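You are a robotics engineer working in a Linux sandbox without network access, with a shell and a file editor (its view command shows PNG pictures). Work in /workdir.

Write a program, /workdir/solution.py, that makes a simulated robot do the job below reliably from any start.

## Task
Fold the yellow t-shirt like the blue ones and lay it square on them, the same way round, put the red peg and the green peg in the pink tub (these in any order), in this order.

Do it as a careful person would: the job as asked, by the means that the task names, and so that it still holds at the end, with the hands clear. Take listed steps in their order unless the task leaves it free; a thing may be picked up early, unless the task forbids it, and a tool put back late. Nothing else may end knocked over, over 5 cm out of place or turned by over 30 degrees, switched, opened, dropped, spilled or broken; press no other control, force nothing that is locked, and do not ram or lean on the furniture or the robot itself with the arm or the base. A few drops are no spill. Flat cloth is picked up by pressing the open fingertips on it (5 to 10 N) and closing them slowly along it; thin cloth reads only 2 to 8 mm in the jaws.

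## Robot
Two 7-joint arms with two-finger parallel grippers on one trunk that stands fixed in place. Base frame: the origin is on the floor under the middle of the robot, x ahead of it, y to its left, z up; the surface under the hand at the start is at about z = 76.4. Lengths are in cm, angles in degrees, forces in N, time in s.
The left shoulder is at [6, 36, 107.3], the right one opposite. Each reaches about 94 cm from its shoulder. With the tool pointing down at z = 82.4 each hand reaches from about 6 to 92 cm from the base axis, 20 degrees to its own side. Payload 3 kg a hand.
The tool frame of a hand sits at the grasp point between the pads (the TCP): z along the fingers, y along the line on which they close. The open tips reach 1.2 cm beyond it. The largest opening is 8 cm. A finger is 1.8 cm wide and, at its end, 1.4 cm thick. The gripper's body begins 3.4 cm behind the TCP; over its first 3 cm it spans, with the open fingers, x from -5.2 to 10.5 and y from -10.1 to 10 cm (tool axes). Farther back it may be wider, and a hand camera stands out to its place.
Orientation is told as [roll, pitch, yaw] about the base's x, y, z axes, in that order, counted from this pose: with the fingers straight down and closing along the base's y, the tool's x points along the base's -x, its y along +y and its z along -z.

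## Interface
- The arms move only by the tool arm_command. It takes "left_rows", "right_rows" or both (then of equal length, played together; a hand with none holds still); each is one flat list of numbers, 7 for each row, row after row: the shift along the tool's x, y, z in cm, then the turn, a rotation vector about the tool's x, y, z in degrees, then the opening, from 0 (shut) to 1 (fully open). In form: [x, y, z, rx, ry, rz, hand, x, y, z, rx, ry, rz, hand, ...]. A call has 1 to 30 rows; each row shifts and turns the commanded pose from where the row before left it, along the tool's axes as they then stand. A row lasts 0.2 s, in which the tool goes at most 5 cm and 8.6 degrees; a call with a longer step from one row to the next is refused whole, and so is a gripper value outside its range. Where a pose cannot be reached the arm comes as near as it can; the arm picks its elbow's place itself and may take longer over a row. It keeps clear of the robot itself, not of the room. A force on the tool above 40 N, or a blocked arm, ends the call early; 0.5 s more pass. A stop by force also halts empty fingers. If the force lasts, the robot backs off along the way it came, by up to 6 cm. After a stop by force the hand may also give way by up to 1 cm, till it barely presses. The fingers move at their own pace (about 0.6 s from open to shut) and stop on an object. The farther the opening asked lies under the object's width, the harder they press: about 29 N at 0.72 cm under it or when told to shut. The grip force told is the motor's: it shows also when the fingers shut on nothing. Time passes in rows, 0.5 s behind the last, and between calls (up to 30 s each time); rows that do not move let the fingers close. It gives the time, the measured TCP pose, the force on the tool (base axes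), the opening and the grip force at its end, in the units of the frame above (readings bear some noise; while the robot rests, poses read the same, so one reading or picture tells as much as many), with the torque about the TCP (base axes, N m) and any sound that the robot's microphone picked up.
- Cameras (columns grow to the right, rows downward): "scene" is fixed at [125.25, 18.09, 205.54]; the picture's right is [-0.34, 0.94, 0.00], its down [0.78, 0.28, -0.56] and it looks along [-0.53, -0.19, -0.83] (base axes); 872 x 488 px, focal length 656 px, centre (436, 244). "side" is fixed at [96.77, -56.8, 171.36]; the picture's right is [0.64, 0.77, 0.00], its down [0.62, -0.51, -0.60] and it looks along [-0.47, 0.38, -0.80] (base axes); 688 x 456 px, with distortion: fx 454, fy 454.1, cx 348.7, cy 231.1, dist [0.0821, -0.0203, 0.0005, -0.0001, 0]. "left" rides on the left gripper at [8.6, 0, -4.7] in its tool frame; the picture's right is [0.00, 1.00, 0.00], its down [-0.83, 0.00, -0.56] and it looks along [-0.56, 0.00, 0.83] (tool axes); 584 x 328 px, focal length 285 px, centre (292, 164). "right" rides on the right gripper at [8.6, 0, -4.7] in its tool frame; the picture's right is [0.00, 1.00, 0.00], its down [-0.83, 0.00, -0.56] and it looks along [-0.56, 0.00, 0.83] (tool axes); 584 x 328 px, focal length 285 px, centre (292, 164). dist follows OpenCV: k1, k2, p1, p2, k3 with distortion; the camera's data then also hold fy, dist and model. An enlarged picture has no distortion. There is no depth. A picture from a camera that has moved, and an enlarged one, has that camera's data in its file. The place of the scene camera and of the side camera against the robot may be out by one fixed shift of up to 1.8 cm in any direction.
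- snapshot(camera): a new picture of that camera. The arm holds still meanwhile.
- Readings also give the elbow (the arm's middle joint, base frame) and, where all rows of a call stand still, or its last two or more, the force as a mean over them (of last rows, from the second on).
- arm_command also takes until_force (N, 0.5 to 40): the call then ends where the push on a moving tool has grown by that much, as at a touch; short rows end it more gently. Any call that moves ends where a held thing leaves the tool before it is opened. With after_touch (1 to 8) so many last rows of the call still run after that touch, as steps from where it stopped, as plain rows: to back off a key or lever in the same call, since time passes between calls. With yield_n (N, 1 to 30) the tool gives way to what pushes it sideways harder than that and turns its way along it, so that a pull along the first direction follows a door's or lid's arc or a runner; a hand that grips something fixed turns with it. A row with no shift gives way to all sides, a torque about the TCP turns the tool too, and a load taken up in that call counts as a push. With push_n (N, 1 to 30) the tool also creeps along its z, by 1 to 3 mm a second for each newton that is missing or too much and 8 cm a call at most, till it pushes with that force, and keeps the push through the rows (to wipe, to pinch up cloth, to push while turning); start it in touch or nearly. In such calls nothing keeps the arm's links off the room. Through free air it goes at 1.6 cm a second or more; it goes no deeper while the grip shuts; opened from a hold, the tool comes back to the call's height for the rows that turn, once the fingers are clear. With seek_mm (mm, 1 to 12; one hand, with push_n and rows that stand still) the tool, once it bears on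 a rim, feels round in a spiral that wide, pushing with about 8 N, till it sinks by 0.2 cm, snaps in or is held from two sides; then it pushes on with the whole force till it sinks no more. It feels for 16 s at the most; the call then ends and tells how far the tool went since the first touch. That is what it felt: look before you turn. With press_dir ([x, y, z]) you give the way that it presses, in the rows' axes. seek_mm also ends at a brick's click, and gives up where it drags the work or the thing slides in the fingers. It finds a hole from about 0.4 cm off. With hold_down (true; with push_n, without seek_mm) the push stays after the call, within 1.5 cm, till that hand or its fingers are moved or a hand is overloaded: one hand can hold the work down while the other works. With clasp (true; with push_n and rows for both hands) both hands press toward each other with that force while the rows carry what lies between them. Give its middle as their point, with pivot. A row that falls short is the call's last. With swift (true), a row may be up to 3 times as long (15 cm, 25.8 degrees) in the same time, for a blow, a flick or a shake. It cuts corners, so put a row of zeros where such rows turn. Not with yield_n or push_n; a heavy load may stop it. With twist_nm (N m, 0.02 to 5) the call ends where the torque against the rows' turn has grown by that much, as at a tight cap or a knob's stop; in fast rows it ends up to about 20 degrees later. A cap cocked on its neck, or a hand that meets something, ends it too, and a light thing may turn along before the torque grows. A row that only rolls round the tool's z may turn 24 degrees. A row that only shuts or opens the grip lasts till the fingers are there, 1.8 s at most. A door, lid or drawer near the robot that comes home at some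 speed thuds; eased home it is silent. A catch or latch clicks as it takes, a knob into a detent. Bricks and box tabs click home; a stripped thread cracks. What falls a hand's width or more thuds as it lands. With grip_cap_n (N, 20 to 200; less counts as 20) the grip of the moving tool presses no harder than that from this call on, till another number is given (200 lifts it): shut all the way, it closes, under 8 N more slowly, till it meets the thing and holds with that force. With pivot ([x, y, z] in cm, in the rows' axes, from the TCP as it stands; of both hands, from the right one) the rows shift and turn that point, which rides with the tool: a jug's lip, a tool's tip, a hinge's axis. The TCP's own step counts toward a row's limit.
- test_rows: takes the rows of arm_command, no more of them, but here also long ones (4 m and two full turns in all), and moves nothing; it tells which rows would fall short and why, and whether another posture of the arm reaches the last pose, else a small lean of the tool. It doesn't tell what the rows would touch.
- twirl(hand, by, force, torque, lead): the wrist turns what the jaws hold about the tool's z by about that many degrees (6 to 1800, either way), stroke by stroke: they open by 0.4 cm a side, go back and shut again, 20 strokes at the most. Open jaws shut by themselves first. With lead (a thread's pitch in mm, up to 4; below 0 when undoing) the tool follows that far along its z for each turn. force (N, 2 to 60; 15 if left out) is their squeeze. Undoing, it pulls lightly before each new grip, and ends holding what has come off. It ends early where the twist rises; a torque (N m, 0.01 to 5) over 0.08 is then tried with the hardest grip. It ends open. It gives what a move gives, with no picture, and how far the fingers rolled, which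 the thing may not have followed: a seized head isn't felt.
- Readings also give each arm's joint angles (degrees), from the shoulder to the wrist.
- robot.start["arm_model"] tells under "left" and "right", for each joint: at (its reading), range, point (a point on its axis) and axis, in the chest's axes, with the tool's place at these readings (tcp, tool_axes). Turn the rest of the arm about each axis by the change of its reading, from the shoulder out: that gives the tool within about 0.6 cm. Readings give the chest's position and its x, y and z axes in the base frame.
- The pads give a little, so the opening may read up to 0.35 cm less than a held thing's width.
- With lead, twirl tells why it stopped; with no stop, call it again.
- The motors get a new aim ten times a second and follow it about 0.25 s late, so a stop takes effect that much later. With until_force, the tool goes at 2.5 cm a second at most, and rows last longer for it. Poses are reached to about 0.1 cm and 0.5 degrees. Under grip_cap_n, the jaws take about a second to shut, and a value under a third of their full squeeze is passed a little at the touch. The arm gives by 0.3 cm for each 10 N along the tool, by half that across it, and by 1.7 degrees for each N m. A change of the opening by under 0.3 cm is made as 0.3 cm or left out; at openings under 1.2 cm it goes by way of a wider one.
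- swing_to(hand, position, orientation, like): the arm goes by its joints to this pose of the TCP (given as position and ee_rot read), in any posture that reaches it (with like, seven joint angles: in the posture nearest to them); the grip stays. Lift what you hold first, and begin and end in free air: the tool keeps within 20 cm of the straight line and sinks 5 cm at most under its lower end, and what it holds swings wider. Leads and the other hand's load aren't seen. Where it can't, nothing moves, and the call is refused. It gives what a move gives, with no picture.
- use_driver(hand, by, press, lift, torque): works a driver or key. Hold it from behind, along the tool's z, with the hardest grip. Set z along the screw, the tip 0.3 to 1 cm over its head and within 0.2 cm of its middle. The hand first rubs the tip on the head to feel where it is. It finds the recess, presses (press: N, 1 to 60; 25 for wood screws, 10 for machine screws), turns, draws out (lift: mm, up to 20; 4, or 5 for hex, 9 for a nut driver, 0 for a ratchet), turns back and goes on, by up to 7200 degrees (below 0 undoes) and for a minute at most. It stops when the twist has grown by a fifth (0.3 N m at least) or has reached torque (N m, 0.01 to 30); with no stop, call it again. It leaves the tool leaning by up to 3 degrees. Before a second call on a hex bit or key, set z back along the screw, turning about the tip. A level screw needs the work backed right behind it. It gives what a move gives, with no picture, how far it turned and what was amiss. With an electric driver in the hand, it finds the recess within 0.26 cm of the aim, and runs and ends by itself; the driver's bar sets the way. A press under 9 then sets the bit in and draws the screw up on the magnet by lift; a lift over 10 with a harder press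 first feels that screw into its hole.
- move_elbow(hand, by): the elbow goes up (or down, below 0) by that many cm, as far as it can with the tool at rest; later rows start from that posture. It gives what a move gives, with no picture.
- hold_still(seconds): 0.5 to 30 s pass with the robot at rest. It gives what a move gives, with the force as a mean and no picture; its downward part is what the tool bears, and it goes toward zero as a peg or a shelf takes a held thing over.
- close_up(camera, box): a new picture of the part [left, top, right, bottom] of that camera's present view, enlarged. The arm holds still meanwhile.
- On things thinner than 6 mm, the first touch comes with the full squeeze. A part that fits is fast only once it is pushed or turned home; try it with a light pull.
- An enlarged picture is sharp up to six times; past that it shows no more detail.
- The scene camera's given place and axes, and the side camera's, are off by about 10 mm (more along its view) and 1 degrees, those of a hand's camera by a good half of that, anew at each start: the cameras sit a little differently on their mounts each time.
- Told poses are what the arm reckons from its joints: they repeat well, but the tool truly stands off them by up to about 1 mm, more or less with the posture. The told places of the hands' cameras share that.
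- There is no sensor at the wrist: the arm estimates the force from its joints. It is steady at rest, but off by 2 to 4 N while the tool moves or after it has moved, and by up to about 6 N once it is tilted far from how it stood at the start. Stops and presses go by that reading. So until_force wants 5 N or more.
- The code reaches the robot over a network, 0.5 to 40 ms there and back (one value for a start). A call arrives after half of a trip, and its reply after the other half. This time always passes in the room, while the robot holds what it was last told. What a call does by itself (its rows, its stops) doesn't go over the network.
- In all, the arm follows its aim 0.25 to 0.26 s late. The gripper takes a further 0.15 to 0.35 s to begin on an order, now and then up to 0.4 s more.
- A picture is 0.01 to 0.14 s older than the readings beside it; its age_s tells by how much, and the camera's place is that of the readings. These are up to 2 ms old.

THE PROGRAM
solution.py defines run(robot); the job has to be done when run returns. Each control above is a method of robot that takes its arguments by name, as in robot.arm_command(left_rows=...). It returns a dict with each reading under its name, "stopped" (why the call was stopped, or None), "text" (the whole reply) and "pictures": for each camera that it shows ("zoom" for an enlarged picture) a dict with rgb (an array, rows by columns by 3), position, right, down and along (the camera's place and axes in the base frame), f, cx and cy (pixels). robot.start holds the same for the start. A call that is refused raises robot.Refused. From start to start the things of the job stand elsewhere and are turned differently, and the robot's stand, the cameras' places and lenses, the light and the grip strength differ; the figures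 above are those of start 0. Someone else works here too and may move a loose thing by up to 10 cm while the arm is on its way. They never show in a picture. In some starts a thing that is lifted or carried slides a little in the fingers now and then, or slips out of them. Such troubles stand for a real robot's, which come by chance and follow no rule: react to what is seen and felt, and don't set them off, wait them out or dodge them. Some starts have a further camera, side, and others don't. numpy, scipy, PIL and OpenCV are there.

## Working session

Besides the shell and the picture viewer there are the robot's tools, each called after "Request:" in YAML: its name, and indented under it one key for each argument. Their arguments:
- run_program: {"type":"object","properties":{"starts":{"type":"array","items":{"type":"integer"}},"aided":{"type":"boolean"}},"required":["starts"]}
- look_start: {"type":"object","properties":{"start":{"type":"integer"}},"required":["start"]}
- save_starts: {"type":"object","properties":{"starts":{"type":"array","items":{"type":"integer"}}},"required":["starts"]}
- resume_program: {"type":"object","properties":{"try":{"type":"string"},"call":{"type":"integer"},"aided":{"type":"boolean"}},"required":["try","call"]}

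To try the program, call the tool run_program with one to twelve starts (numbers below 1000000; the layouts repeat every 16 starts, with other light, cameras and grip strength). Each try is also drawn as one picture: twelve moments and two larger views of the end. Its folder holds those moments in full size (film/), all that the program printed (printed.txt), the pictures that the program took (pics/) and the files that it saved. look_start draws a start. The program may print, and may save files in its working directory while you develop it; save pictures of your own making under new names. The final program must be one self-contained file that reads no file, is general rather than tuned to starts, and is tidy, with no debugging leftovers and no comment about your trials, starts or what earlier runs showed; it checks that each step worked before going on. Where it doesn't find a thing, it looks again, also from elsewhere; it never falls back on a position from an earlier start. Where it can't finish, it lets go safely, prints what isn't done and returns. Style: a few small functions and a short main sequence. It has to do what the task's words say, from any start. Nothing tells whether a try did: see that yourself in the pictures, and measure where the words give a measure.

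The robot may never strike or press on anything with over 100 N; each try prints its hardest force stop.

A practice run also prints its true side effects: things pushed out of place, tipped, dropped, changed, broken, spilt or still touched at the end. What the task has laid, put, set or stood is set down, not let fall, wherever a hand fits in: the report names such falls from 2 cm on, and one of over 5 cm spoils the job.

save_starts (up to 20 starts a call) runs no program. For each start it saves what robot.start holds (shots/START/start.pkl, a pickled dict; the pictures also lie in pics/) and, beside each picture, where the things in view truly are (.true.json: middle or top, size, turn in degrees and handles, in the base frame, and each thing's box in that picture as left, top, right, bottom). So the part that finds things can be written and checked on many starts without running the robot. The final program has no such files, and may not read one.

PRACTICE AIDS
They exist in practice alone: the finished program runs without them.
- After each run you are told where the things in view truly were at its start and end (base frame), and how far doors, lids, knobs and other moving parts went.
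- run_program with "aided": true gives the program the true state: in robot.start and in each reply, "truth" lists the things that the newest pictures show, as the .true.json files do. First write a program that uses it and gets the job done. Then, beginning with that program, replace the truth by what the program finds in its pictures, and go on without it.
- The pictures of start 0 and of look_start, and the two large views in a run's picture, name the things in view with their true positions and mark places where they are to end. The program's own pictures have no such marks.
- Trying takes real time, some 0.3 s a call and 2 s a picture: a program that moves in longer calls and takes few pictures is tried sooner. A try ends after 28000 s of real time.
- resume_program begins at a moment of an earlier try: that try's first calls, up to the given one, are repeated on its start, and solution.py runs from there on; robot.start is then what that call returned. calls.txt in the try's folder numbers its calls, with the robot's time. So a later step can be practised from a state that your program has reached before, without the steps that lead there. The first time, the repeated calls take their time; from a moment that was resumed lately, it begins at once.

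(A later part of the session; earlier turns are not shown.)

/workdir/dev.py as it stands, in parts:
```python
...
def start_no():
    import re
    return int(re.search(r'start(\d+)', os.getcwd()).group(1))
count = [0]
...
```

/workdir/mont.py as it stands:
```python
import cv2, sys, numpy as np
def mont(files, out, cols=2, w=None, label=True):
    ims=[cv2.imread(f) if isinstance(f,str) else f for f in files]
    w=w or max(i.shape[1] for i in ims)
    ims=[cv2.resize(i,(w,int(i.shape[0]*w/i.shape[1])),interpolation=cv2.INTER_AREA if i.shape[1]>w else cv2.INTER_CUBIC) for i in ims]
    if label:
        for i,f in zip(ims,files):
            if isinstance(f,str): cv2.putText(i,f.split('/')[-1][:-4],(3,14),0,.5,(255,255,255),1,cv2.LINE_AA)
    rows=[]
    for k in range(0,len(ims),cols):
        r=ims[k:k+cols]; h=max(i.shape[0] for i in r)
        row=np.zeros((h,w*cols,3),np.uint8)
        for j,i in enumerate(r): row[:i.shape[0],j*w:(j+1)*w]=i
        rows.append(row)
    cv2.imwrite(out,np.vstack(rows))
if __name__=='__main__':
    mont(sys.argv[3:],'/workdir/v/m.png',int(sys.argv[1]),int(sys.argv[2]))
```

View /workdir/v/m.png

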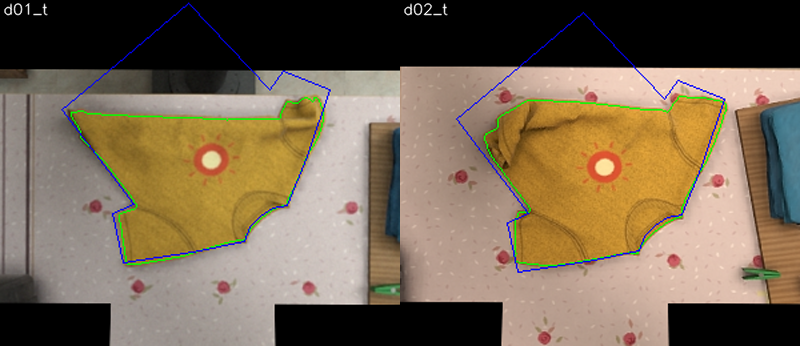

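Request:
run_program:
  starts: [0,1,2,3,4,5,6,7,9,12,13,14]
  aided: true

```text
start 0: the program ran to its end; ended at 104 s after 47 calls; force stops 0; side effects: none; picture: runs/005_start0/film.png
truly, at the start (base frame, cm): yellow t-shirt middle [55.1, -58.7, 78.6], its own corners (two of the hem, then the upper outer ends) [[49.8, -60.3, 76.7], [55.6, -58.1, 76.6], [57.5, -65.2, 76.5], [52.3, -46.7, 76.6]], the middle of its top edge [60.1, -55.8, 76.6], 22% lying open; red peg middle [75.8, 27.3, 78.0], turned 8.0 degrees; pink tub top [73.7, 36.3, 77.6], turned -69.0 degrees; green peg middle [73.8, 19.5, 78.0], turned -11.0 degrees; folded blue t-shirt middle [54.6, 28.5, 80.3], turned -81.0 degrees; washing board middle [62.0, 29.0, 76.8], turned -82.0 degrees; folded blue t-shirt middle [54.8, 28.3, 78.2], turned -84.0 degrees; right tool box catch middle [78.8, -47.7, 89.6], turned to 0.0 degrees (shut 0.0, open 100.0); peg tub middle [73.7, 36.3, 79.2], turned -69.0 degrees
truly, at the end (base frame, cm): yellow t-shirt middle [60.2, -0.9, 78.1], its own corners (two of the hem, then the upper outer ends) [[41.7, 5.0, 76.6], [55.6, 5.0, 76.9], [79.6, 5.7, 77.2], [61.4, -2.7, 76.5]], the middle of its top edge [71.4, -6.4, 76.6], 34% lying open; red peg middle [75.8, 27.3, 78.0], turned 8.0 degrees; pink tub top [73.7, 36.3, 77.6], turned -69.0 degrees; green peg middle [73.8, 19.5, 78.0], turned -11.0 degrees; folded blue t-shirt middle [54.6, 28.5, 80.3], turned -81.0 degrees; folded blue t-shirt middle [54.8, 28.3, 78.2], turned -84.0 degrees; washing board middle [62.0, 29.0, 76.8], turned -82.0 degrees
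truly, parts that move: right tool box catch turns from 0 (shut) to 100 (open) degrees: 0 at the start, 0 to 0 on the way, 0 at the end; tool box lid turns from 0 (shut) to 105 (open) degrees: -0 at the start, -0 to -0 on the way, -0 at the end; left tool box catch turns from 0 (shut) to 100 (open) degrees: 0 at the start, 0 to 0 on the way, 0 at the end; spray bottle trigger turns from 0 (shut) to 20 (open) degrees: -0 at the start, -0 to -0 on the way, -0 at the end

start 1: the program ran to its end; ended at 102 s after 47 calls; force stops 0; side effects: none; picture: runs/005_start1/film.png
truly, at the start (base frame, cm): yellow t-shirt middle [41.2, -52.5, 78.6], its own corners (two of the hem, then the upper outer ends) [[36.4, -55.3, 76.7], [41.5, -51.9, 76.6], [45.1, -58.3, 76.5], [35.6, -41.5, 76.6]], the middle of its top edge [45.4, -48.5, 76.6], 22% lying open; red peg middle [67.5, 37.1, 78.0], turned -156.0 degrees; pink tub top [64.0, 47.0, 77.6], turned -79.0 degrees; green peg middle [64.9, 27.5, 77.8], turned -86.0 degrees; right tool box catch middle [68.8, -37.7, 89.6], turned to 0.0 degrees (shut 0.0, open 100.0); folded blue t-shirt middle [44.6, 37.5, 80.3], turned -77.0 degrees; peg tub middle [64.0, 47.0, 79.2], turned -79.0 degrees; washing board middle [52.0, 38.5, 76.8], turned -79.0 degrees; folded blue t-shirt middle [44.8, 37.3, 78.2], turned -80.0 degrees; tool box lid middle [80.0, -48.7, 93.0], turned to -0.0 degrees (shut 0.0, open 105.0); left tool box catch middle [91.2, -37.7, 89.6], turned to 0.0 degrees (shut 0.0, open 100.0); spray bottle trigger middle [101.7, -26.6, 98.9], turned to -0.0 degrees (shut 0.0, open 20.0); tool box middle [80.0, -49.0, 82.5], turned 180.0 degrees
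truly, at the end (base frame, cm): yellow t-shirt middle [41.1, -52.5, 78.4], its own corners (two of the hem, then the upper outer ends) [[36.3, -55.4, 76.6], [41.5, -51.9, 76.6], [45.1, -58.3, 76.5], [35.6, -41.5, 76.6]], the middle of its top edge [45.4, -48.5, 76.6], 22% lying open; red peg middle [67.5, 37.1, 78.0], turned -156.0 degrees; pink tub top [64.0, 47.0, 77.6], turned -79.0 degrees; green peg middle [64.9, 27.5, 77.8], turned -86.0 degrees; folded blue t-shirt middle [44.6, 37.5, 80.3], turned -77.0 degrees; folded blue t-shirt middle [44.8, 37.3, 78.2], turned -80.0 degrees; washing board middle [52.0, 38.5, 76.8], turned -79.0 degrees; peg tub middle [64.0, 47.0, 79.2], turned -79.0 degrees
truly, parts that move: right tool box catch turns from 0 (shut) to 100 (open) degrees: 0 at the start, 0 to 0 on the way, 0 at the end; tool box lid turns from 0 (shut) to 105 (open) degrees: -0 at the start, -0 to -0 on the way, -0 at the end; left tool box catch turns from 0 (shut) to 100 (open) degrees: 0 at the start, 0 to 0 on the way, 0 at the end; spray bottle trigger turns from 0 (shut) to 20 (open) degrees: -0 at the start, -0 to -0 on the way, -0 at the end

start 2: the program ran to its end; ended at 95 s after 47 calls; force stops 1, the hardest at 40 N; side effects: none; picture: runs/005_start2/film.png
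truly, at the start (base frame, cm): yellow t-shirt middle [44.5, -51.7, 78.6], its own corners (two of the hem, then the upper outer ends) [[39.1, -53.0, 76.7], [45.1, -51.3, 76.6], [46.4, -58.5, 76.5], [42.7, -39.6, 76.5]], the middle of its top edge [49.8, -49.3, 76.6], 22% lying open; red peg middle [66.3, 21.3, 77.2], turned -9.0 degrees; pink tub top [65.5, 41.0, 77.6], turned -90.0 degrees; green peg middle [66.6, 32.0, 78.0], turned 145.0 degrees; right tool box catch middle [68.8, -37.7, 89.6], turned to 0.0 degrees (shut 0.0, open 100.0); folded blue t-shirt middle [44.6, 35.5, 80.3], turned -89.0 degrees; folded blue t-shirt middle [44.5, 34.7, 78.2], turned -91.0 degrees; washing board middle [52.0, 35.0, 76.8], turned -90.0 degrees; peg tub middle [65.5, 41.0, 79.2], turned -90.0 degrees; tool box lid middle [80.0, -48.7, 93.0], turned to -0.0 degrees (shut 0.0, open 105.0); left tool box catch middle [91.2, -37.7, 89.6], turned to 0.0 degrees (shut 0.0, open 100.0)
truly, at the end (base frame, cm): yellow t-shirt middle [44.5, -51.7, 78.4], its own corners (two of the hem, then the upper outer ends) [[39.0, -52.9, 76.7], [45.1, -51.3, 76.6], [46.4, -58.5, 76.5], [42.7, -39.6, 76.5]], the middle of its top edge [49.9, -49.2, 76.6], 22% lying open; red peg middle [66.3, 21.3, 77.2], turned -9.0 degrees; pink tub top [65.5, 41.0, 77.6], turned -90.0 degrees; green peg middle [66.6, 32.0, 78.0], turned 145.0 degrees; folded blue t-shirt middle [44.6, 35.5, 80.3], turned -89.0 degrees; folded blue t-shirt middle [44.5, 34.7, 78.2], turned -91.0 degrees; washing board middle [52.0, 35.0, 76.8], turned -90.0 degrees; peg tub middle [65.5, 41.0, 79.2], turned -90.0 degrees
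truly, parts that move: right tool box catch turns from 0 (shut) to 100 (open) degrees: 0 at the start, 0 to 0 on the way, 0 at the end; tool box lid turns from 0 (shut) to 105 (open) degrees: -0 at the start, -0 to -0 on the way, -0 at the end; left tool box catch turns from 0 (shut) to 100 (open) degrees: 0 at the start, 0 to 0 on the way, 0 at the end; spray bottle trigger turns from 0 (shut) to 20 (open) degrees: -0 at the start, -0 to -0 on the way, -0 at the end

start 3: the program ran to its end; ended at 96 s after 47 calls; force stops 0; side effects: none; picture: runs/005_start3/film.png
truly, at the start (base frame, cm): yellow t-shirt middle [46.5, -57.2, 78.6], its own corners (two of the hem, then the upper outer ends) [[41.5, -59.7, 76.7], [46.9, -56.6, 76.6], [49.9, -63.3, 76.5], [41.8, -45.9, 76.6]], the middle of its top edge [51.0, -53.6, 76.6], 22% lying open; red peg middle [70.5, 26.5, 78.0], turned 0.0 degrees; pink tub top [70.5, 36.0, 77.6], turned -90.0 degrees; green peg middle [70.5, 21.5, 78.0], turned 0.0 degrees; folded blue t-shirt middle [49.6, 30.5, 80.3], turned -89.0 degrees; folded blue t-shirt middle [49.5, 29.7, 78.2], turned -91.0 degrees; washing board middle [57.0, 30.0, 76.8], turned -90.0 degrees; right tool box catch middle [73.8, -42.7, 89.6], turned to 0.0 degrees (shut 0.0, open 100.0); peg tub middle [70.5, 36.0, 79.2], turned -90.0 degrees
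truly, at the end (base frame, cm): yellow t-shirt middle [57.8, -11.0, 76.9], its own corners (two of the hem, then the upper outer ends) [[38.8, 5.2, 77.2], [37.6, -26.5, 76.7], [64.9, -35.0, 76.8], [65.1, 11.8, 77.6]], the middle of its top edge [57.4, -10.2, 77.0], 71% lying open; red peg middle [70.5, 26.5, 78.0], turned 0.0 degrees; pink tub top [70.5, 36.0, 77.6], turned -90.0 degrees; green peg middle [70.5, 21.5, 78.0], turned 0.0 degrees; folded blue t-shirt middle [49.6, 30.5, 80.3], turned -89.0 degrees; folded blue t-shirt middle [49.5, 29.7, 78.2], turned -91.0 degrees; washing board middle [57.0, 30.0, 76.8], turned -90.0 degrees; peg tub middle [70.5, 36.0, 79.2], turned -90.0 degrees
truly, parts that move: right tool box catch turns from 0 (shut) to 100 (open) degrees: 0 at the start, 0 to 0 on the way, 0 at the end; tool box lid turns from 0 (shut) to 105 (open) degrees: -0 at the start, -0 to -0 on the way, -0 at the end; left tool box catch turns from 0 (shut) to 100 (open) degrees: 0 at the start, 0 to 0 on the way, 0 at the end

start 4: the program ran to its end; ended at 97 s after 47 calls; force stops 0; side effects: none; picture: runs/005_start4/film.png
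truly, at the start (base frame, cm): yellow t-shirt middle [48.5, -46.5, 78.6], its own corners (two of the hem, then the upper outer ends) [[43.1, -47.9, 76.7], [49.0, -45.9, 76.6], [50.7, -53.1, 76.5], [46.1, -34.4, 76.6]], the middle of its top edge [53.6, -43.8, 76.6], 22% lying open; red peg middle [70.5, 36.5, 78.0], turned 0.0 degrees; pink tub top [70.5, 46.0, 77.6], turned -90.0 degrees; green peg middle [67.7, 31.0, 78.0], turned 91.0 degrees; right tool box catch middle [73.8, -32.7, 89.6], turned to 0.0 degrees (shut 0.0, open 100.0); folded blue t-shirt middle [49.6, 40.5, 80.3], turned -89.0 degrees; folded blue t-shirt middle [49.5, 39.7, 78.2], turned -91.0 degrees; washing board middle [57.0, 40.0, 76.8], turned -90.0 degrees; peg tub middle [70.5, 46.0, 79.2], turned -90.0 degrees; tool box lid middle [85.0, -43.7, 93.0], turned to -0.0 degrees (shut 0.0, open 105.0); left tool box catch middle [96.2, -32.7, 89.6], turned to 0.0 degrees (shut 0.0, open 100.0)
truly, at the end (base frame, cm): yellow t-shirt middle [57.9, 11.5, 78.0], its own corners (two of the hem, then the upper outer ends) [[74.2, 10.1, 77.9], [66.3, 16.3, 76.6], [64.2, 10.0, 76.5], [45.3, 15.4, 76.5]], the middle of its top edge [45.6, 13.7, 76.6], 37% lying open; red peg middle [70.5, 36.5, 78.0], turned 0.0 degrees; pink tub top [70.5, 46.0, 77.6], turned -90.0 degrees; green peg middle [67.7, 31.0, 78.0], turned 91.0 degrees; folded blue t-shirt middle [49.6, 40.5, 80.3], turned -89.0 degrees; folded blue t-shirt middle [49.5, 39.7, 78.2], turned -91.0 degrees; washing board middle [57.0, 40.0, 76.8], turned -90.0 degrees; peg tub middle [70.5, 46.0, 79.2], turned -90.0 degrees
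truly, parts that move: right tool box catch turns from 0 (shut) to 100 (open) degrees: 0 at the start, 0 to 0 on the way, 0 at the end; tool box lid turns from 0 (shut) to 105 (open) degrees: -0 at the start, -0 to -0 on the way, -0 at the end; left tool box catch turns from 0 (shut) to 100 (open) degrees: 0 at the start, 0 to 0 on the way, 0 at the end; spray bottle trigger turns from 0 (shut) to 20 (open) degrees: -0 at the start, -0 to -0 on the way, -0 at the end

start 5: the program ran to its end; ended at 89 s after 47 calls; force stops 0; side effects: none; picture: runs/005_start5/film.png
truly, at the start (base frame, cm): yellow t-shirt middle [39.8, -40.8, 78.6], its own corners (two of the hem, then the upper outer ends) [[34.3, -41.7, 76.7], [40.3, -40.4, 76.6], [41.2, -47.7, 76.5], [38.7, -28.6, 76.6]], the middle of its top edge [45.2, -38.7, 76.6], 22% lying open; red peg middle [62.9, 33.4, 78.0], turned 90.0 degrees; pink tub top [60.5, 46.0, 77.6], turned -90.0 degrees; green peg middle [56.7, 27.1, 77.8], turned 51.0 degrees; right tool box catch middle [63.8, -32.7, 89.6], turned to 0.0 degrees (shut 0.0, open 100.0); left tool box catch middle [86.2, -32.7, 89.6], turned to 0.0 degrees (shut 0.0, open 100.0); peg tub middle [60.5, 46.0, 79.2], turned -90.0 degrees; tool box lid middle [75.0, -43.7, 93.0], turned to -0.0 degrees (shut 0.0, open 105.0); spray bottle trigger middle [96.7, -21.6, 98.9], turned to -0.0 degrees (shut 0.0, open 20.0); washing board middle [47.0, 40.0, 76.8], turned -90.0 degrees; folded blue t-shirt middle [39.6, 40.5, 80.3], turned -89.0 degrees; folded blue t-shirt middle [39.5, 39.7, 78.2], turned -91.0 degrees; tool box middle [75.0, -44.0, 82.5], turned 180.0 degrees; spray bottle middle [98.0, -25.0, 89.9], turned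 -70.0 degrees; sponge middle [98.0, -8.0, 78.0]
truly, at the end (base frame, cm): yellow t-shirt middle [41.7, -11.4, 78.4], its own corners (two of the hem, then the upper outer ends) [[38.9, -22.1, 76.6], [60.7, -15.4, 77.8], [33.3, -16.2, 81.2], [38.5, 2.8, 77.9]], the middle of its top edge [35.4, -13.9, 76.6], 36% lying open; red peg middle [62.9, 33.4, 78.0], turned 90.0 degrees; pink tub top [60.5, 46.0, 77.6], turned -90.0 degrees; green peg middle [56.7, 27.1, 77.8], turned 51.0 degrees; folded blue t-shirt middle [39.6, 40.5, 80.3], turned -89.0 degrees; folded blue t-shirt middle [39.5, 39.7, 78.2], turned -91.0 degrees; washing board middle [47.0, 40.0, 76.8], turned -90.0 degrees; peg tub middle [60.5, 46.0, 79.2], turned -90.0 degrees
truly, parts that move: right tool box catch turns from 0 (shut) to 100 (open) degrees: 0 at the start, 0 to 0 on the way, 0 at the end; left tool box catch turns from 0 (shut) to 100 (open) degrees: 0 at the start, 0 to 0 on the way, 0 at the end; tool box lid turns from 0 (shut) to 105 (open) degrees: -0 at the start, -0 to -0 on the way, -0 at the end; spray bottle trigger turns from 0 (shut) to 20 (open) degrees: -0 at the start, -0 to -0 on the way, -0 at the end

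start 6: the program ran to its end; ended at 100 s after 47 calls; force stops 0; side effects: none; picture: runs/005_start6/film.png
truly, at the start (base frame, cm): yellow t-shirt middle [42.7, -48.7, 78.6], its own corners (two of the hem, then the upper outer ends) [[37.6, -51.1, 76.7], [43.1, -48.1, 76.6], [46.0, -54.9, 76.5], [38.2, -37.3, 76.5]], the middle of its top edge [47.2, -45.2, 76.6], 22% lying open; red peg middle [67.7, 25.5, 78.0], turned 72.0 degrees; pink tub top [65.6, 41.8, 77.6], turned -91.0 degrees; green peg middle [62.2, 22.8, 77.8], turned -115.0 degrees; right tool box catch middle [68.8, -37.7, 89.6], turned to 0.0 degrees (shut 0.0, open 100.0); folded blue t-shirt middle [44.6, 36.7, 80.3], turned -90.0 degrees; washing board middle [52.0, 36.0, 76.8], turned -91.0 degrees; folded blue t-shirt middle [44.5, 35.8, 78.2], turned -92.0 degrees; peg tub middle [65.6, 41.8, 79.2], turned -91.0 degrees; tool box lid middle [80.0, -48.7, 93.0], turned to -0.0 degrees (shut 0.0, open 105.0)
truly, at the end (base frame, cm): yellow t-shirt middle [41.5, -8.3, 77.4], its own corners (two of the hem, then the upper outer ends) [[61.7, -12.2, 76.6], [48.5, -24.1, 76.6], [43.3, -23.5, 78.0], [39.8, 15.8, 77.0]], the middle of its top edge [42.7, 1.3, 77.0], 51% lying open; red peg middle [67.7, 25.5, 78.0], turned 72.0 degrees; pink tub top [65.6, 41.8, 77.6], turned -91.0 degrees; green peg middle [62.2, 22.8, 77.8], turned -115.0 degrees; folded blue t-shirt middle [44.6, 36.7, 80.3], turned -90.0 degrees; folded blue t-shirt middle [44.5, 35.8, 78.2], turned -92.0 degrees; washing board middle [52.0, 36.0, 76.8], turned -91.0 degrees; peg tub middle [65.6, 41.8, 79.2], turned -91.0 degrees
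truly, parts that move: right tool box catch turns from 0 (shut) to 100 (open) degrees: 0 at the start, 0 to 0 on the way, 0 at the end; tool box lid turns from 0 (shut) to 105 (open) degrees: -0 at the start, -0 to -0 on the way, -0 at the end; left tool box catch turns from 0 (shut) to 100 (open) degrees: 0 at the start, 0 to 0 on the way, 0 at the end; spray bottle trigger turns from 0 (shut) to 20 (open) degrees: -0 at the start, -0 to -0 on the way, -0 at the end

start 7: the program ran to its end; ended at 94 s after 47 calls; force stops 0; side effects: none; picture: runs/005_start7/film.png
truly, at the start (base frame, cm): yellow t-shirt middle [40.6, -86.6, 78.6], its own corners (two of the hem, then the upper outer ends) [[35.1, -87.7, 76.7], [41.2, -86.2, 76.6], [42.3, -93.4, 76.5], [39.2, -74.4, 76.6]], the middle of its top edge [45.9, -84.3, 76.6], 22% lying open; red peg middle [60.5, -3.5, 78.0], turned 0.0 degrees; pink tub top [60.5, 6.0, 77.6], turned -90.0 degrees; green peg middle [62.7, -11.1, 78.0], turned 56.0 degrees; folded blue t-shirt middle [39.6, 0.5, 80.3], turned -89.0 degrees; folded blue t-shirt middle [39.5, -0.3, 78.2], turned -91.0 degrees; washing board middle [47.0, 0.0, 76.8], turned -90.0 degrees; peg tub middle [60.5, 6.0, 79.2], turned -90.0 degrees; right tool box catch middle [63.8, -72.7, 89.6], turned to 0.0 degrees (shut 0.0, open 100.0)
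truly, at the end (base frame, cm): yellow t-shirt middle [45.4, -40.7, 77.4], its own corners (two of the hem, then the upper outer ends) [[42.8, -46.7, 78.2], [51.6, -61.1, 76.6], [25.2, -49.9, 77.3], [59.8, -19.8, 77.4]], the middle of its top edge [37.5, -27.2, 76.7], 62% lying open; red peg middle [60.5, -3.5, 78.0], turned 0.0 degrees; pink tub top [60.5, 6.0, 77.6], turned -90.0 degrees; green peg middle [62.7, -11.1, 78.0], turned 56.0 degrees; folded blue t-shirt middle [39.6, 0.5, 80.3], turned -89.0 degrees; folded blue t-shirt middle [39.5, -0.3, 78.2], turned -91.0 degrees; washing board middle [47.0, 0.0, 76.8], turned -90.0 degrees; peg tub middle [60.5, 6.0, 79.2], turned -90.0 degrees
truly, parts that move: right tool box catch turns from 0 (shut) to 100 (open) degrees: 0 at the start, 0 to 0 on the way, 0 at the end; tool box lid turns from 0 (shut) to 105 (open) degrees: -0 at the start, -0 to -0 on the way, -0 at the end; left tool box catch turns from 0 (shut) to 100 (open) degrees: 0 at the start, 0 to 0 on the way, 0 at the end; spray bottle trigger turns from 0 (shut) to 20 (open) degrees: -0 at the start, -0 to -0 on the way, -0 at the end

start 9: the program ran to its end; ended at 98 s after 47 calls; force stops 0; side effects: none; picture: runs/005_start9/film.png
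truly, at the start (base frame, cm): yellow t-shirt middle [37.5, -42.7, 78.6], its own corners (two of the hem, then the upper outer ends) [[32.0, -43.2, 76.7], [38.1, -42.3, 76.6], [38.4, -49.7, 76.5], [37.3, -30.4, 76.6]], the middle of its top edge [43.0, -41.0, 76.6], 22% lying open; red peg middle [62.2, 35.0, 78.0], turned 179.0 degrees; pink tub top [60.5, 46.0, 77.6], turned -90.0 degrees; green peg middle [55.8, 30.2, 78.0], turned 102.0 degrees; right tool box catch middle [63.8, -32.7, 89.6], turned to 0.0 degrees (shut 0.0, open 100.0); peg tub middle [60.5, 46.0, 79.2], turned -90.0 degrees; washing board middle [47.0, 40.0, 76.8], turned -90.0 degrees; folded blue t-shirt middle [39.6, 40.5, 80.3], turned -89.0 degrees; folded blue t-shirt middle [39.5, 39.7, 78.2], turned -91.0 degrees; tool box lid middle [75.0, -43.7, 93.0], turned to -0.0 degrees (shut 0.0, open 105.0); left tool box catch middle [86.2, -32.7, 89.6], turned to 0.0 degrees (shut 0.0, open 100.0); tool box middle [75.0, -44.0, 82.5], turned 180.0 degrees; spray bottle trigger middle [96.7, -21.6, 98.9], turned to -0.0 degrees (shut 0.0, open 20.0)
truly, at the end (base frame, cm): yellow t-shirt middle [62.5, -0.7, 78.7], its own corners (two of the hem, then the upper outer ends) [[64.5, -12.0, 77.6], [65.1, -4.6, 80.2], [59.4, -7.7, 79.8], [63.2, -13.9, 77.7]], the middle of its top edge [58.2, -4.7, 76.5], 20% lying open; red peg middle [62.2, 35.0, 78.0], turned 179.0 degrees; pink tub top [60.5, 46.0, 77.6], turned -90.0 degrees; green peg middle [55.8, 30.2, 78.0], turned 102.0 degrees; folded blue t-shirt middle [39.6, 40.5, 80.3], turned -89.0 degrees; folded blue t-shirt middle [39.5, 39.7, 78.2], turned -91.0 degrees; washing board middle [47.0, 40.0, 76.8], turned -90.0 degrees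; peg tub middle [60.5, 46.0, 79.2], turned -90.0 degrees
truly, parts that move: right tool box catch turns from 0 (shut) to 100 (open) degrees: 0 at the start, 0 to 0 on the way, 0 at the end; tool box lid turns from 0 (shut) to 105 (open) degrees: -0 at the start, -0 to -0 on the way, -0 at the end; left tool box catch turns from 0 (shut) to 100 (open) degrees: 0 at the start, 0 to 0 on the way, 0 at the end; spray bottle trigger turns from 0 (shut) to 20 (open) degrees: -0 at the start, -0 to -0 on the way, -0 at the end

start 12: the program ran to its end; ended at 94 s after 47 calls; force stops 0; side effects: none; picture: runs/005_start12/film.png
truly, at the start (base frame, cm): yellow t-shirt middle [54.5, -49.9, 78.6], its own corners (two of the hem, then the upper outer ends) [[49.3, -51.9, 76.7], [54.9, -49.4, 76.6], [57.3, -56.4, 76.5], [50.9, -38.2, 76.6]], the middle of its top edge [59.3, -46.8, 76.6], 22% lying open; red peg middle [80.5, 26.5, 78.0], turned 0.0 degrees; pink tub top [80.5, 36.0, 77.6], turned -90.0 degrees; green peg middle [79.2, 18.7, 78.0], turned -63.0 degrees; folded blue t-shirt middle [59.6, 30.5, 80.3], turned -89.0 degrees; folded blue t-shirt middle [59.5, 29.6, 78.2], turned -91.0 degrees; washing board middle [67.0, 30.0, 76.8], turned -90.0 degrees; right tool box catch middle [83.8, -42.7, 89.6], turned to 0.0 degrees (shut 0.0, open 100.0); peg tub middle [80.5, 36.0, 79.2], turned -90.0 degrees
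truly, at the end (base frame, cm): yellow t-shirt middle [55.4, -23.9, 78.2], its own corners (two of the hem, then the upper outer ends) [[64.8, -13.5, 76.7], [60.4, -21.3, 76.6], [67.7, -34.5, 77.7], [54.0, -27.7, 76.5]], the middle of its top edge [63.2, -30.2, 78.1], 27% lying open; red peg middle [80.5, 26.5, 78.0], turned 0.0 degrees; pink tub top [80.5, 36.0, 77.6], turned -90.0 degrees; green peg middle [79.2, 18.7, 78.0], turned -63.0 degrees; folded blue t-shirt middle [59.6, 30.5, 80.3], turned -89.0 degrees; folded blue t-shirt middle [59.5, 29.6, 78.2], turned -91.0 degrees; washing board middle [67.0, 30.0, 76.8], turned -90.0 degrees
truly, parts that move: right tool box catch turns from 0 (shut) to 100 (open) degrees: 0 at the start, 0 to 0 on the way, 0 at the end; tool box lid turns from 0 (shut) to 105 (open) degrees: -0 at the start, -0 to -0 on the way, -0 at the end; left tool box catch turns from 0 (shut) to 100 (open) degrees: 0 at the start, 0 to 0 on the way, 0 at the end; spray bottle trigger turns from 0 (shut) to 20 (open) degrees: -0 at the start, -0 to -0 on the way, -0 at the end

start 13: the program ran to its end; ended at 96 s after 47 calls; force stops 0; side effects: none; picture: runs/005_start13/film.png
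truly, at the start (base frame, cm): yellow t-shirt middle [35.6, -77.7, 78.6], its own corners (two of the hem, then the upper outer ends) [[30.4, -79.7, 76.7], [36.1, -77.2, 76.6], [38.4, -84.1, 76.5], [32.0, -66.0, 76.6]], the middle of its top edge [40.4, -74.6, 76.6], 22% lying open; red peg middle [60.3, 5.6, 78.0], turned -2.0 degrees; pink tub top [61.9, 14.9, 77.6], turned -174.0 degrees; green peg middle [56.7, -2.1, 78.0], turned -3.0 degrees; folded blue t-shirt middle [39.5, 10.4, 80.3], turned -91.0 degrees; folded blue t-shirt middle [39.4, 9.4, 78.2], turned -93.0 degrees; washing board middle [46.9, 9.6, 76.8], turned -92.0 degrees; peg tub middle [61.9, 14.9, 79.2], turned -174.0 degrees; right tool box catch middle [63.8, -62.7, 89.6], turned to 0.0 degrees (shut 0.0, open 100.0)
truly, at the end (base frame, cm): yellow t-shirt middle [35.5, -77.7, 78.5], its own corners (two of the hem, then the upper outer ends) [[30.3, -79.7, 76.6], [36.1, -77.2, 76.6], [38.4, -84.2, 76.5], [32.0, -65.9, 76.5]], the middle of its top edge [40.4, -74.6, 76.6], 22% lying open; red peg middle [60.3, 5.6, 78.0], turned -2.0 degrees; pink tub top [61.9, 14.9, 77.6], turned -174.0 degrees; green peg middle [56.7, -2.1, 78.0], turned -3.0 degrees; folded blue t-shirt middle [39.5, 10.4, 80.3], turned -91.0 degrees; folded blue t-shirt middle [39.4, 9.4, 78.2], turned -93.0 degrees; washing board middle [46.9, 9.6, 76.8], turned -92.0 degrees; peg tub middle [61.9, 14.9, 79.2], turned -174.0 degrees
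truly, parts that move: right tool box catch turns from 0 (shut) to 100 (open) degrees: 0 at the start, 0 to 0 on the way, 0 at the end; tool box lid turns from 0 (shut) to 105 (open) degrees: -0 at the start, -0 to -0 on the way, -0 at the end; left tool box catch turns from 0 (shut) to 100 (open) degrees: 0 at the start, 0 to 0 on the way, 0 at the end

start 14: the program ran to its end; ended at 82 s after 47 calls; force stops 0; side effects: none; picture: runs/005_start14/film.png
truly, at the start (base frame, cm): yellow t-shirt middle [41.5, -80.1, 78.6], its own corners (two of the hem, then the upper outer ends) [[36.6, -82.8, 76.7], [41.9, -79.5, 76.6], [45.2, -86.1, 76.5], [36.4, -69.0, 76.5]], the middle of its top edge [45.9, -76.3, 76.6], 22% lying open; red peg middle [60.5, -3.5, 78.0], turned 0.0 degrees; pink tub top [60.5, 6.0, 77.6], turned -90.0 degrees; green peg middle [61.4, -10.9, 78.0], turned -168.0 degrees; peg tub middle [60.5, 6.0, 79.2], turned -90.0 degrees; washing board middle [47.0, 0.0, 76.8], turned -90.0 degrees; folded blue t-shirt middle [39.6, 0.5, 80.3], turned -89.0 degrees; right tool box catch middle [63.8, -72.7, 89.6], turned to 0.0 degrees (shut 0.0, open 100.0); folded blue t-shirt middle [39.5, -0.3, 78.2], turned -91.0 degrees
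truly, at the end (base frame, cm): yellow t-shirt middle [25.0, -41.5, 77.7], its own corners (two of the hem, then the upper outer ends) [[24.2, -63.9, 76.6], [29.7, -50.2, 76.6], [32.5, -28.7, 77.5], [21.7, -43.2, 75.3]], the middle of its top edge [28.1, -29.1, 76.6], 29% lying open; red peg middle [60.5, -3.5, 78.0], turned 0.0 degrees; pink tub top [60.5, 6.0, 77.6], turned -90.0 degrees; green peg middle [61.4, -10.9, 78.0], turned -168.0 degrees; folded blue t-shirt middle [39.6, 0.5, 80.3], turned -89.0 degrees; folded blue t-shirt middle [39.5, -0.3, 78.2], turned -91.0 degrees; washing board middle [47.0, 0.0, 76.8], turned -90.0 degrees; peg tub middle [60.5, 6.0, 79.2], turned -90.0 degrees
truly, parts that move: right tool box catch turns from 0 (shut) to 100 (open) degrees: 0 at the start, 0 to 0 on the way, 0 at the end; tool box lid turns from 0 (shut) to 105 (open) degrees: -0 at the start, -0 to -0 on the way, -0 at the end; left tool box catch turns from 0 (shut) to 100 (open) degrees: 0 at the start, 0 to 0 on the way, 0 at the end
```

```bash
cd /workdir; cat runs/005_start4/log.txt | cut -c1-220; grep -h stopped runs/005*/log.txt | cut -c1-250; for d in runs/005*; do grep real $d/log.txt | tail -1 | cut -c1-25; done | tr '\n' ' '; python3 mont.py 8 230 $(ls runs/005*/d0*.png)
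```

```text
#1 t=3.5 real 7 l11: [ 54.5  67.7 128.1] [ 0. 24.  0.] F0.3 o8.0 r11: [ 56.2  -5.1 128.3] [ 0. 23.  0.] F0.4 o8.0   right hand out of reach, approached as far as the arm can: row 10 (row 10: the arm is stretched; short b
#2 snapshot {'camera': 'left'} [[43.1, -47.9, 76.7], [49.0, -45.9, 76.6], [50.7, -53.1, 76.5], [46.1, -34.4, 76.6]] [53.6, -43.8, 76.6] 0.22 82.9
#3 snapshot {'camera': 'right'} [[43.1, -47.9, 76.7], [49.0, -45.9, 76.6], [50.7, -53.1, 76.5], [46.1, -34.4, 76.6]] [53.6, -43.8, 76.6] 0.22 82.9
#4 t=6.5 real 13 l8: [ 51.5  67.7 100. ] [ -0.  30. -60.] F1.2 o8.0 r8: [ 52.5   1.4 100. ] [ 0. 30. 60.] F-0.7 o8.0   left joints allow a turn about the tool's z of: [140.0, -180.0] right joints allow a turn about the t
#5 snapshot {'camera': 'left'} [[43.1, -47.9, 76.7], [49.0, -45.9, 76.6], [50.7, -53.1, 76.5], [46.1, -34.4, 76.6]] [53.6, -43.8, 76.6] 0.22 82.9
#6 snapshot {'camera': 'right'} [[43.1, -47.9, 76.7], [49.0, -45.9, 76.6], [50.7, -53.1, 76.5], [46.1, -34.4, 76.6]] [53.6, -43.8, 76.6] 0.22 82.9
#7 t=10.0 real 20 l15: [ 51.6  76.4 100. ] [-0. 30. 60.] F0.6 o8.0 r15: [ 52.5  -7.5 100.1] [ -0.  30. -60.] F2.5 o8.0   left joints allow a turn about the tool's z of: [230.0, -120.0] right joints allow a turn about the
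#8 snapshot {'camera': 'left'} [[43.1, -47.9, 76.7], [49.0, -45.9, 76.6], [50.7, -53.1, 76.5], [46.1, -34.4, 76.6]] [53.6, -43.8, 76.6] 0.22 82.9
#9 snapshot {'camera': 'right'} [[43.1, -47.9, 76.7], [49.0, -45.9, 76.6], [50.7, -53.1, 76.5], [46.1, -34.4, 76.6]] [53.6, -43.8, 76.6] 0.22 82.9
#10 t=12.2 real 24 l8: [43.6 72.  97.7] [ 0. -0. -0.] F0.4 o8.0 r8: [44.6 -2.9 97.7] [ 0. -0.  0.] F1.1 o8.0   left joints allow a turn about the tool's z of: [160.0, -160.0] right joints allow a turn about the tool's z 
#11 snapshot {'camera': 'left'} [[43.1, -47.9, 76.7], [49.0, -45.9, 76.6], [50.7, -53.1, 76.5], [46.1, -34.4, 76.6]] [53.6, -43.8, 76.6] 0.22 82.9
#12 snapshot {'camera': 'right'} [[43.1, -47.9, 76.7], [49.0, -45.9, 76.6], [50.7, -53.1, 76.5], [46.1, -34.4, 76.6]] [53.6, -43.8, 76.6] 0.22 82.9
#13 t=15.7 real 41 l14: [ 40.1  58.1 111.5] [0. 0. 0.] F-0.5 o4.0 r14: [ 48.4 -46.6  81.1] [-0. -0. -0.] F1.7 o4.0   left joints allow a turn about the tool's z of: [230.0, -160.0] right joints allow a turn about the too
#14 t=21.2 real 123 r1: [ 48.4 -46.6  81.1] [-0. -0. -0.] F2.1 o0.26   right joints allow a turn about the tool's z of: [180.0, -240.0]
#15 t=24.1 real 155 r12: [ 50.2 -36.  128.4] [ 0. -0.  0.] F-0.6 o0.25   right joints allow a turn about the tool's z of: [120.0, -220.0]
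#16 t=27.8 real 196 r16: [49.9 19.  80.5] [0. 0. 0.] F2.4 o0.25   right joints allow a turn about the tool's z of: [90.0, -290.0]
#17 t=29.3 real 213 r1: [50.  19.  80.5] [0. 0. 0.] F2.0 o5.63   right joints allow a turn about the tool's z of: [90.0, -290.0]
#18 t=32.5 real 223 l13: [ 40.1  58.  111.4] [0. 0. 0.] F-0.6 o8.0 r13: [ 54.7   2.6 125. ] [ 0. 22.  0.] F0.3 o8.0   right hand out of reach, approached as far as the arm can: row 12 (row 12: the arm is stretched; short
#19 snapshot {'camera': 'right'} [[46.1, -9.0, 76.6], [46.0, -2.0, 78.2], [55.0, -0.1, 83.1], [52.0, 0.5, 76.5]] [55.4, -2.0, 80.3] 0.29 83.4
#20 t=36.0 real 232 r13: [46.9 -8.6 79.6] [ 0.  0. 87.] F2.2 o3.55   right joints allow a turn about the tool's z of: [220.0, -200.0]
#21 t=38.3 real 258 r4: [47.  -8.6 78.4] [ 0.  0. 87.] F6.3 o0.3 {'push_n': 7}  right joints allow a turn about the tool's z of: [220.0, -200.0]
#22 t=43.0 real 305 r20: [ 50.  -36.2 128.2] [-0. -0.  0.] F1.1 o0.25   right joints allow a turn about the tool's z of: [130.0, -210.0]
#23 t=46.7 real 338 r16: [49.9 19.3 80.7] [0. 0. 0.] F1.2 o0.25   right joints allow a turn about the tool's z of: [90.0, -290.0]
#24 t=48.0 real 350 r1: [49.8 19.3 80.7] [0. 0. 0.] F1.9 o5.63   right joints allow a turn about the tool's z of: [90.0, -290.0]
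#25 t=51.3 real 362 l13: [ 40.   58.  111.4] [0. 0. 0.] F-0.4 o8.0 r13: [ 54.9   2.4 125.2] [ 0. 23.  0.] F-0.5 o8.0   right hand out of reach, approached as far as the arm can: row 12 (row 12: the arm is stretched; shor
#26 snapshot {'camera': 'right'} [[46.6, 14.7, 76.6], [45.1, 5.8, 76.8], [56.6, -12.9, 76.5], [51.9, -14.8, 77.2]] [48.4, -22.1, 78.1] 0.4 81.0
#27 t=55.0 real 371 l13: [49.8 17.1 79.8] [  0.  -0. -87.] F0.0 o3.62 r13: [ 57.  -21.5  79.6] [ -0.  -0. -64.] F2.9 o3.6   left joints allow a turn about the tool's z of: [190.0, -230.0] right joints allow a turn about 
#28 t=61.2 real 435 l4: [49.9 17.2 78. ] [  0.  -0. -87.] F7.0 o0.37 r4: [ 57.1 -21.5  78. ] [ -0.  -0. -64.] F7.1 o0.28 {'push_n': 7}  left joints allow a turn about the tool's z of: [190.0, -230.0] right joints allow a
#29 t=64.4 real 470 l13: [ 34.   18.  112.3] [ -0.   0. -98.] F-1.0 o0.36 r13: [ 34.  -22.2 112.2] [  0.   0. -74.] F2.3 o0.28   left joints allow a turn about the tool's z of: [200.0, -240.0] right joints allow a turn a
#30 snapshot {'camera': 'left'} [[34.8, 18.2, 103.7], [35.5, 13.3, 95.1], [38.0, -18.4, 98.0], [33.4, -2.4, 85.5]] [30.3, -18.8, 101.8] 0.23 113.3
#31 snapshot {'camera': 'right'} [[34.9, 18.2, 103.7], [35.7, 13.3, 95.1], [38.4, -18.3, 98.2], [34.1, -2.4, 85.5]] [30.5, -18.8, 101.7] 0.23 113.3
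#32 snapshot {'camera': 'scene'} [[35.0, 18.2, 103.7], [35.9, 13.4, 95.1], [38.7, -18.2, 98.2], [34.6, -2.4, 85.5]] [30.7, -18.8, 101.6] 0.22 113.3
#33 t=67.8 real 508 l12: [67.  18.2 79.3] [ -0.   0. -98.] F-0.6 o0.36 r12: [ 67.  -22.3  79.4] [  0.  -0. -75.] F0.6 o0.28   left joints allow a turn about the tool's z of: [160.0, -230.0] right joints allow a turn abou
#34 t=68.9 real 518 l1: [67.  18.2 79.3] [ -0.   0. -98.] F-0.7 o3.96 r1: [ 67.  -22.3  79.4] [  0.  -0. -75.] F0.5 o3.97   left joints allow a turn about the tool's z of: [160.0, -230.0] right joints allow a turn about 
#35 t=72.9 real 533 l15: [ 42.1  54.7 109.5] [-0. -0. -8.] F0.2 o7.96 r15: [ 56.8  -2.5 126.3] [-2. 24. -8.] F1.2 o7.97   right hand out of reach, approached as far as the arm can: row 14 (row 14: the arm is stretched; s
#36 snapshot {'camera': 'right'} [[60.2, 19.0, 76.6], [53.0, 12.7, 77.1], [58.6, -16.2, 76.5], [42.4, 0.1, 77.1]] [57.2, -18.7, 77.3] 0.58 80.3
match (0.7457547783851624, array([ 55.6, -21. ]), 240) (0.6428527235984802, array([ 70.7, -22.5]), 296)
#37 t=78.5 real 545 l21: [48.1 -9.4 79.7] [ -0.   0. -30.] F0.5 o3.58 r21: [ 69.8 -21.8  79.6] [ -0.   0. 150.] F2.0 o3.59   left joints allow a turn about the tool's z of: [260.0, -130.0] right joints allow a turn about
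#38 t=82.0 real 581 l4: [48.1 -9.4 77.9] [ -0.  -0. -30.] F6.5 o0.33 r4: [ 69.7 -21.7  77.6] [  0.   0. 150.] F0.7 o0.0 {'push_n': 7}  left joints allow a turn about the tool's z of: [260.0, -130.0] right joints allow a 
#39 t=86.9 real 623 l18: [ 78.   12.5 118.8] [ 15.  -5. -91.] F-1.8 o0.25 r18: [ 78.1 -12.6 119.3] [-15.  -5.  91.] F2.6 o0.0   left joints allow a turn about the tool's z of: [150.0, -190.0] right joints allow a turn ab
#40 snapshot {'camera': 'left'} [[84.6, 10.8, 81.1], [73.3, 15.9, 76.6], [72.8, 9.1, 83.0], [76.2, 16.1, 110.9]] [74.1, 14.3, 108.2] 0.14 119.1
#41 snapshot {'camera': 'right'} [[84.6, 10.9, 81.1], [73.3, 15.9, 76.6], [72.8, 9.1, 83.0], [76.2, 16.2, 110.9]] [74.1, 14.3, 108.2] 0.14 119.1
#42 snapshot {'camera': 'scene'} [[84.6, 11.0, 81.2], [73.3, 15.9, 76.6], [72.8, 9.1, 83.0], [76.1, 16.2, 110.9]] [74.1, 14.2, 108.2] 0.15 119.1
#43 t=91.3 real 666 l15: [38.2 12.5 79.3] [  0.  -0. -90.] F-0.2 o0.25 r15: [ 37.9 -12.3  79.5] [ 0. -0. 90.] F2.1 o0.0   left joints allow a turn about the tool's z of: [200.0, -220.0] right joints allow a turn about th
#44 t=92.6 real 676 l1: [38.2 12.5 79.3] [  0.  -0. -90.] F-0.6 o3.95 r1: [ 37.9 -12.3  79.5] [ 0. -0. 90.] F1.9 o4.0   left joints allow a turn about the tool's z of: [200.0, -220.0] right joints allow a turn about the 
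#45 t=96.9 real 694 l15: [ 39.9  54.2 109.6] [ 0.  0. -8.] F0.1 o7.95 r15: [ 57.2  -1.9 124.1] [ 3. 22. 15.] F2.2 o8.0   right hand out of reach, approached as far as the arm can: row 14 (row 14: the arm is stretched; sh
#46 snapshot {'camera': 'right'} [[74.2, 10.1, 77.9], [66.3, 16.3, 76.6], [64.2, 10.0, 76.5], [45.3, 15.4, 76.5]] [45.6, 13.7, 76.6] 0.37 81.3
#47 close_up {'camera': 'right', 'box': [120, 20, 464, 250]} [[74.2, 10.1, 77.9], [66.3, 16.3, 76.6], [64.2, 10.0, 76.5], [45.3, 15.4, 76.5]] [45.6, 13.7, 76.6] 0.37 81.3
#43 t=77.2 real 495 l24: [ 35.5 -27.6  86.2] [  7.  -7. -90.] F1.0 o0.0 r24: [ 35.8 -52.9  86.3] [-0.  1. 90.] F-0.1 o0.0  stopped in row 23 (right hand): the arm was blocked (arm near the robot's body); the commanded pose is now the measured one rig
#37 t=77.0 real 236 l23: [ 38.8 -33.3  88.2] [  0.   1. -46.] F-1.2 o3.61 r23: [ 55.  -55.5  91. ] [  0.   2. 120.] F-0.6 o3.66  stopped in row 20 (right hand): the force on the tool passed its limit at 40 N (the readings are from after the stop); th
#45 t=103.7 real 821 l15: #45 t=102.1 real 269 l16: #45 t=93.6 real 848 l15:  #45 t=95.6 real 295 l15:  #45 t=82.1 real 503 l13:  #45 t=95.1 real 268 l15:  #45 t=95.8 real 722 l16:  #45 t=96.9 real 694 l15:  #45 t=89.1 real 739 l15:  #45 t=99.8 real 796 l15:  #45 t=94.3 real 643 l13:  #45 t=97.5 real 598 l15:  
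```

```bash
cd /workdir; cat > sheet.py <<'E'
import sys, glob, cv2, re, numpy as np
from mont import mont
# sheet.py RUN width cols [starts|all] [pattern]
run, w, cols = sys.argv[1], int(sys.argv[2]), int(sys.argv[3])
want = sys.argv[4].split(',') if len(sys.argv) > 4 and sys.argv[4] != 'all' else None
pat = sys.argv[5] if len(sys.argv) > 5 else '.'
ims = []
for d in sorted(glob.glob(f'/workdir/runs/{run}_*'), key=lambda d: int(re.search(r'start(\d+)', d).group(1))):
    k = re.search(r'start(\d+)', d).group(1)
    if want and k not in want: continue
    for f in sorted(glob.glob(d + '/d[0-9]*.png')):
        if not re.search(pat, f.split('/')[-1]): continue
        im = cv2.imread(f); im = cv2.resize(im, (w, im.shape[0] * w // im.shape[1]), interpolation=cv2.INTER_AREA)
        t = k + ' ' + f.split('/')[-1][1:-4]
        cv2.putText(im, t, (2, 12), 0, .45, (0, 0, 0), 3, cv2.LINE_AA); cv2.putText(im, t, (2, 12), 0, .45, (255, 255, 255), 1, cv2.LINE_AA); ims.append(im)
mont(ims, '/workdir/v/m.png', cols, w)
E
python3 sheet.py 005 220 8 0,3,4,5,6,7,9,12,14,1
```

```text
(no output)
```

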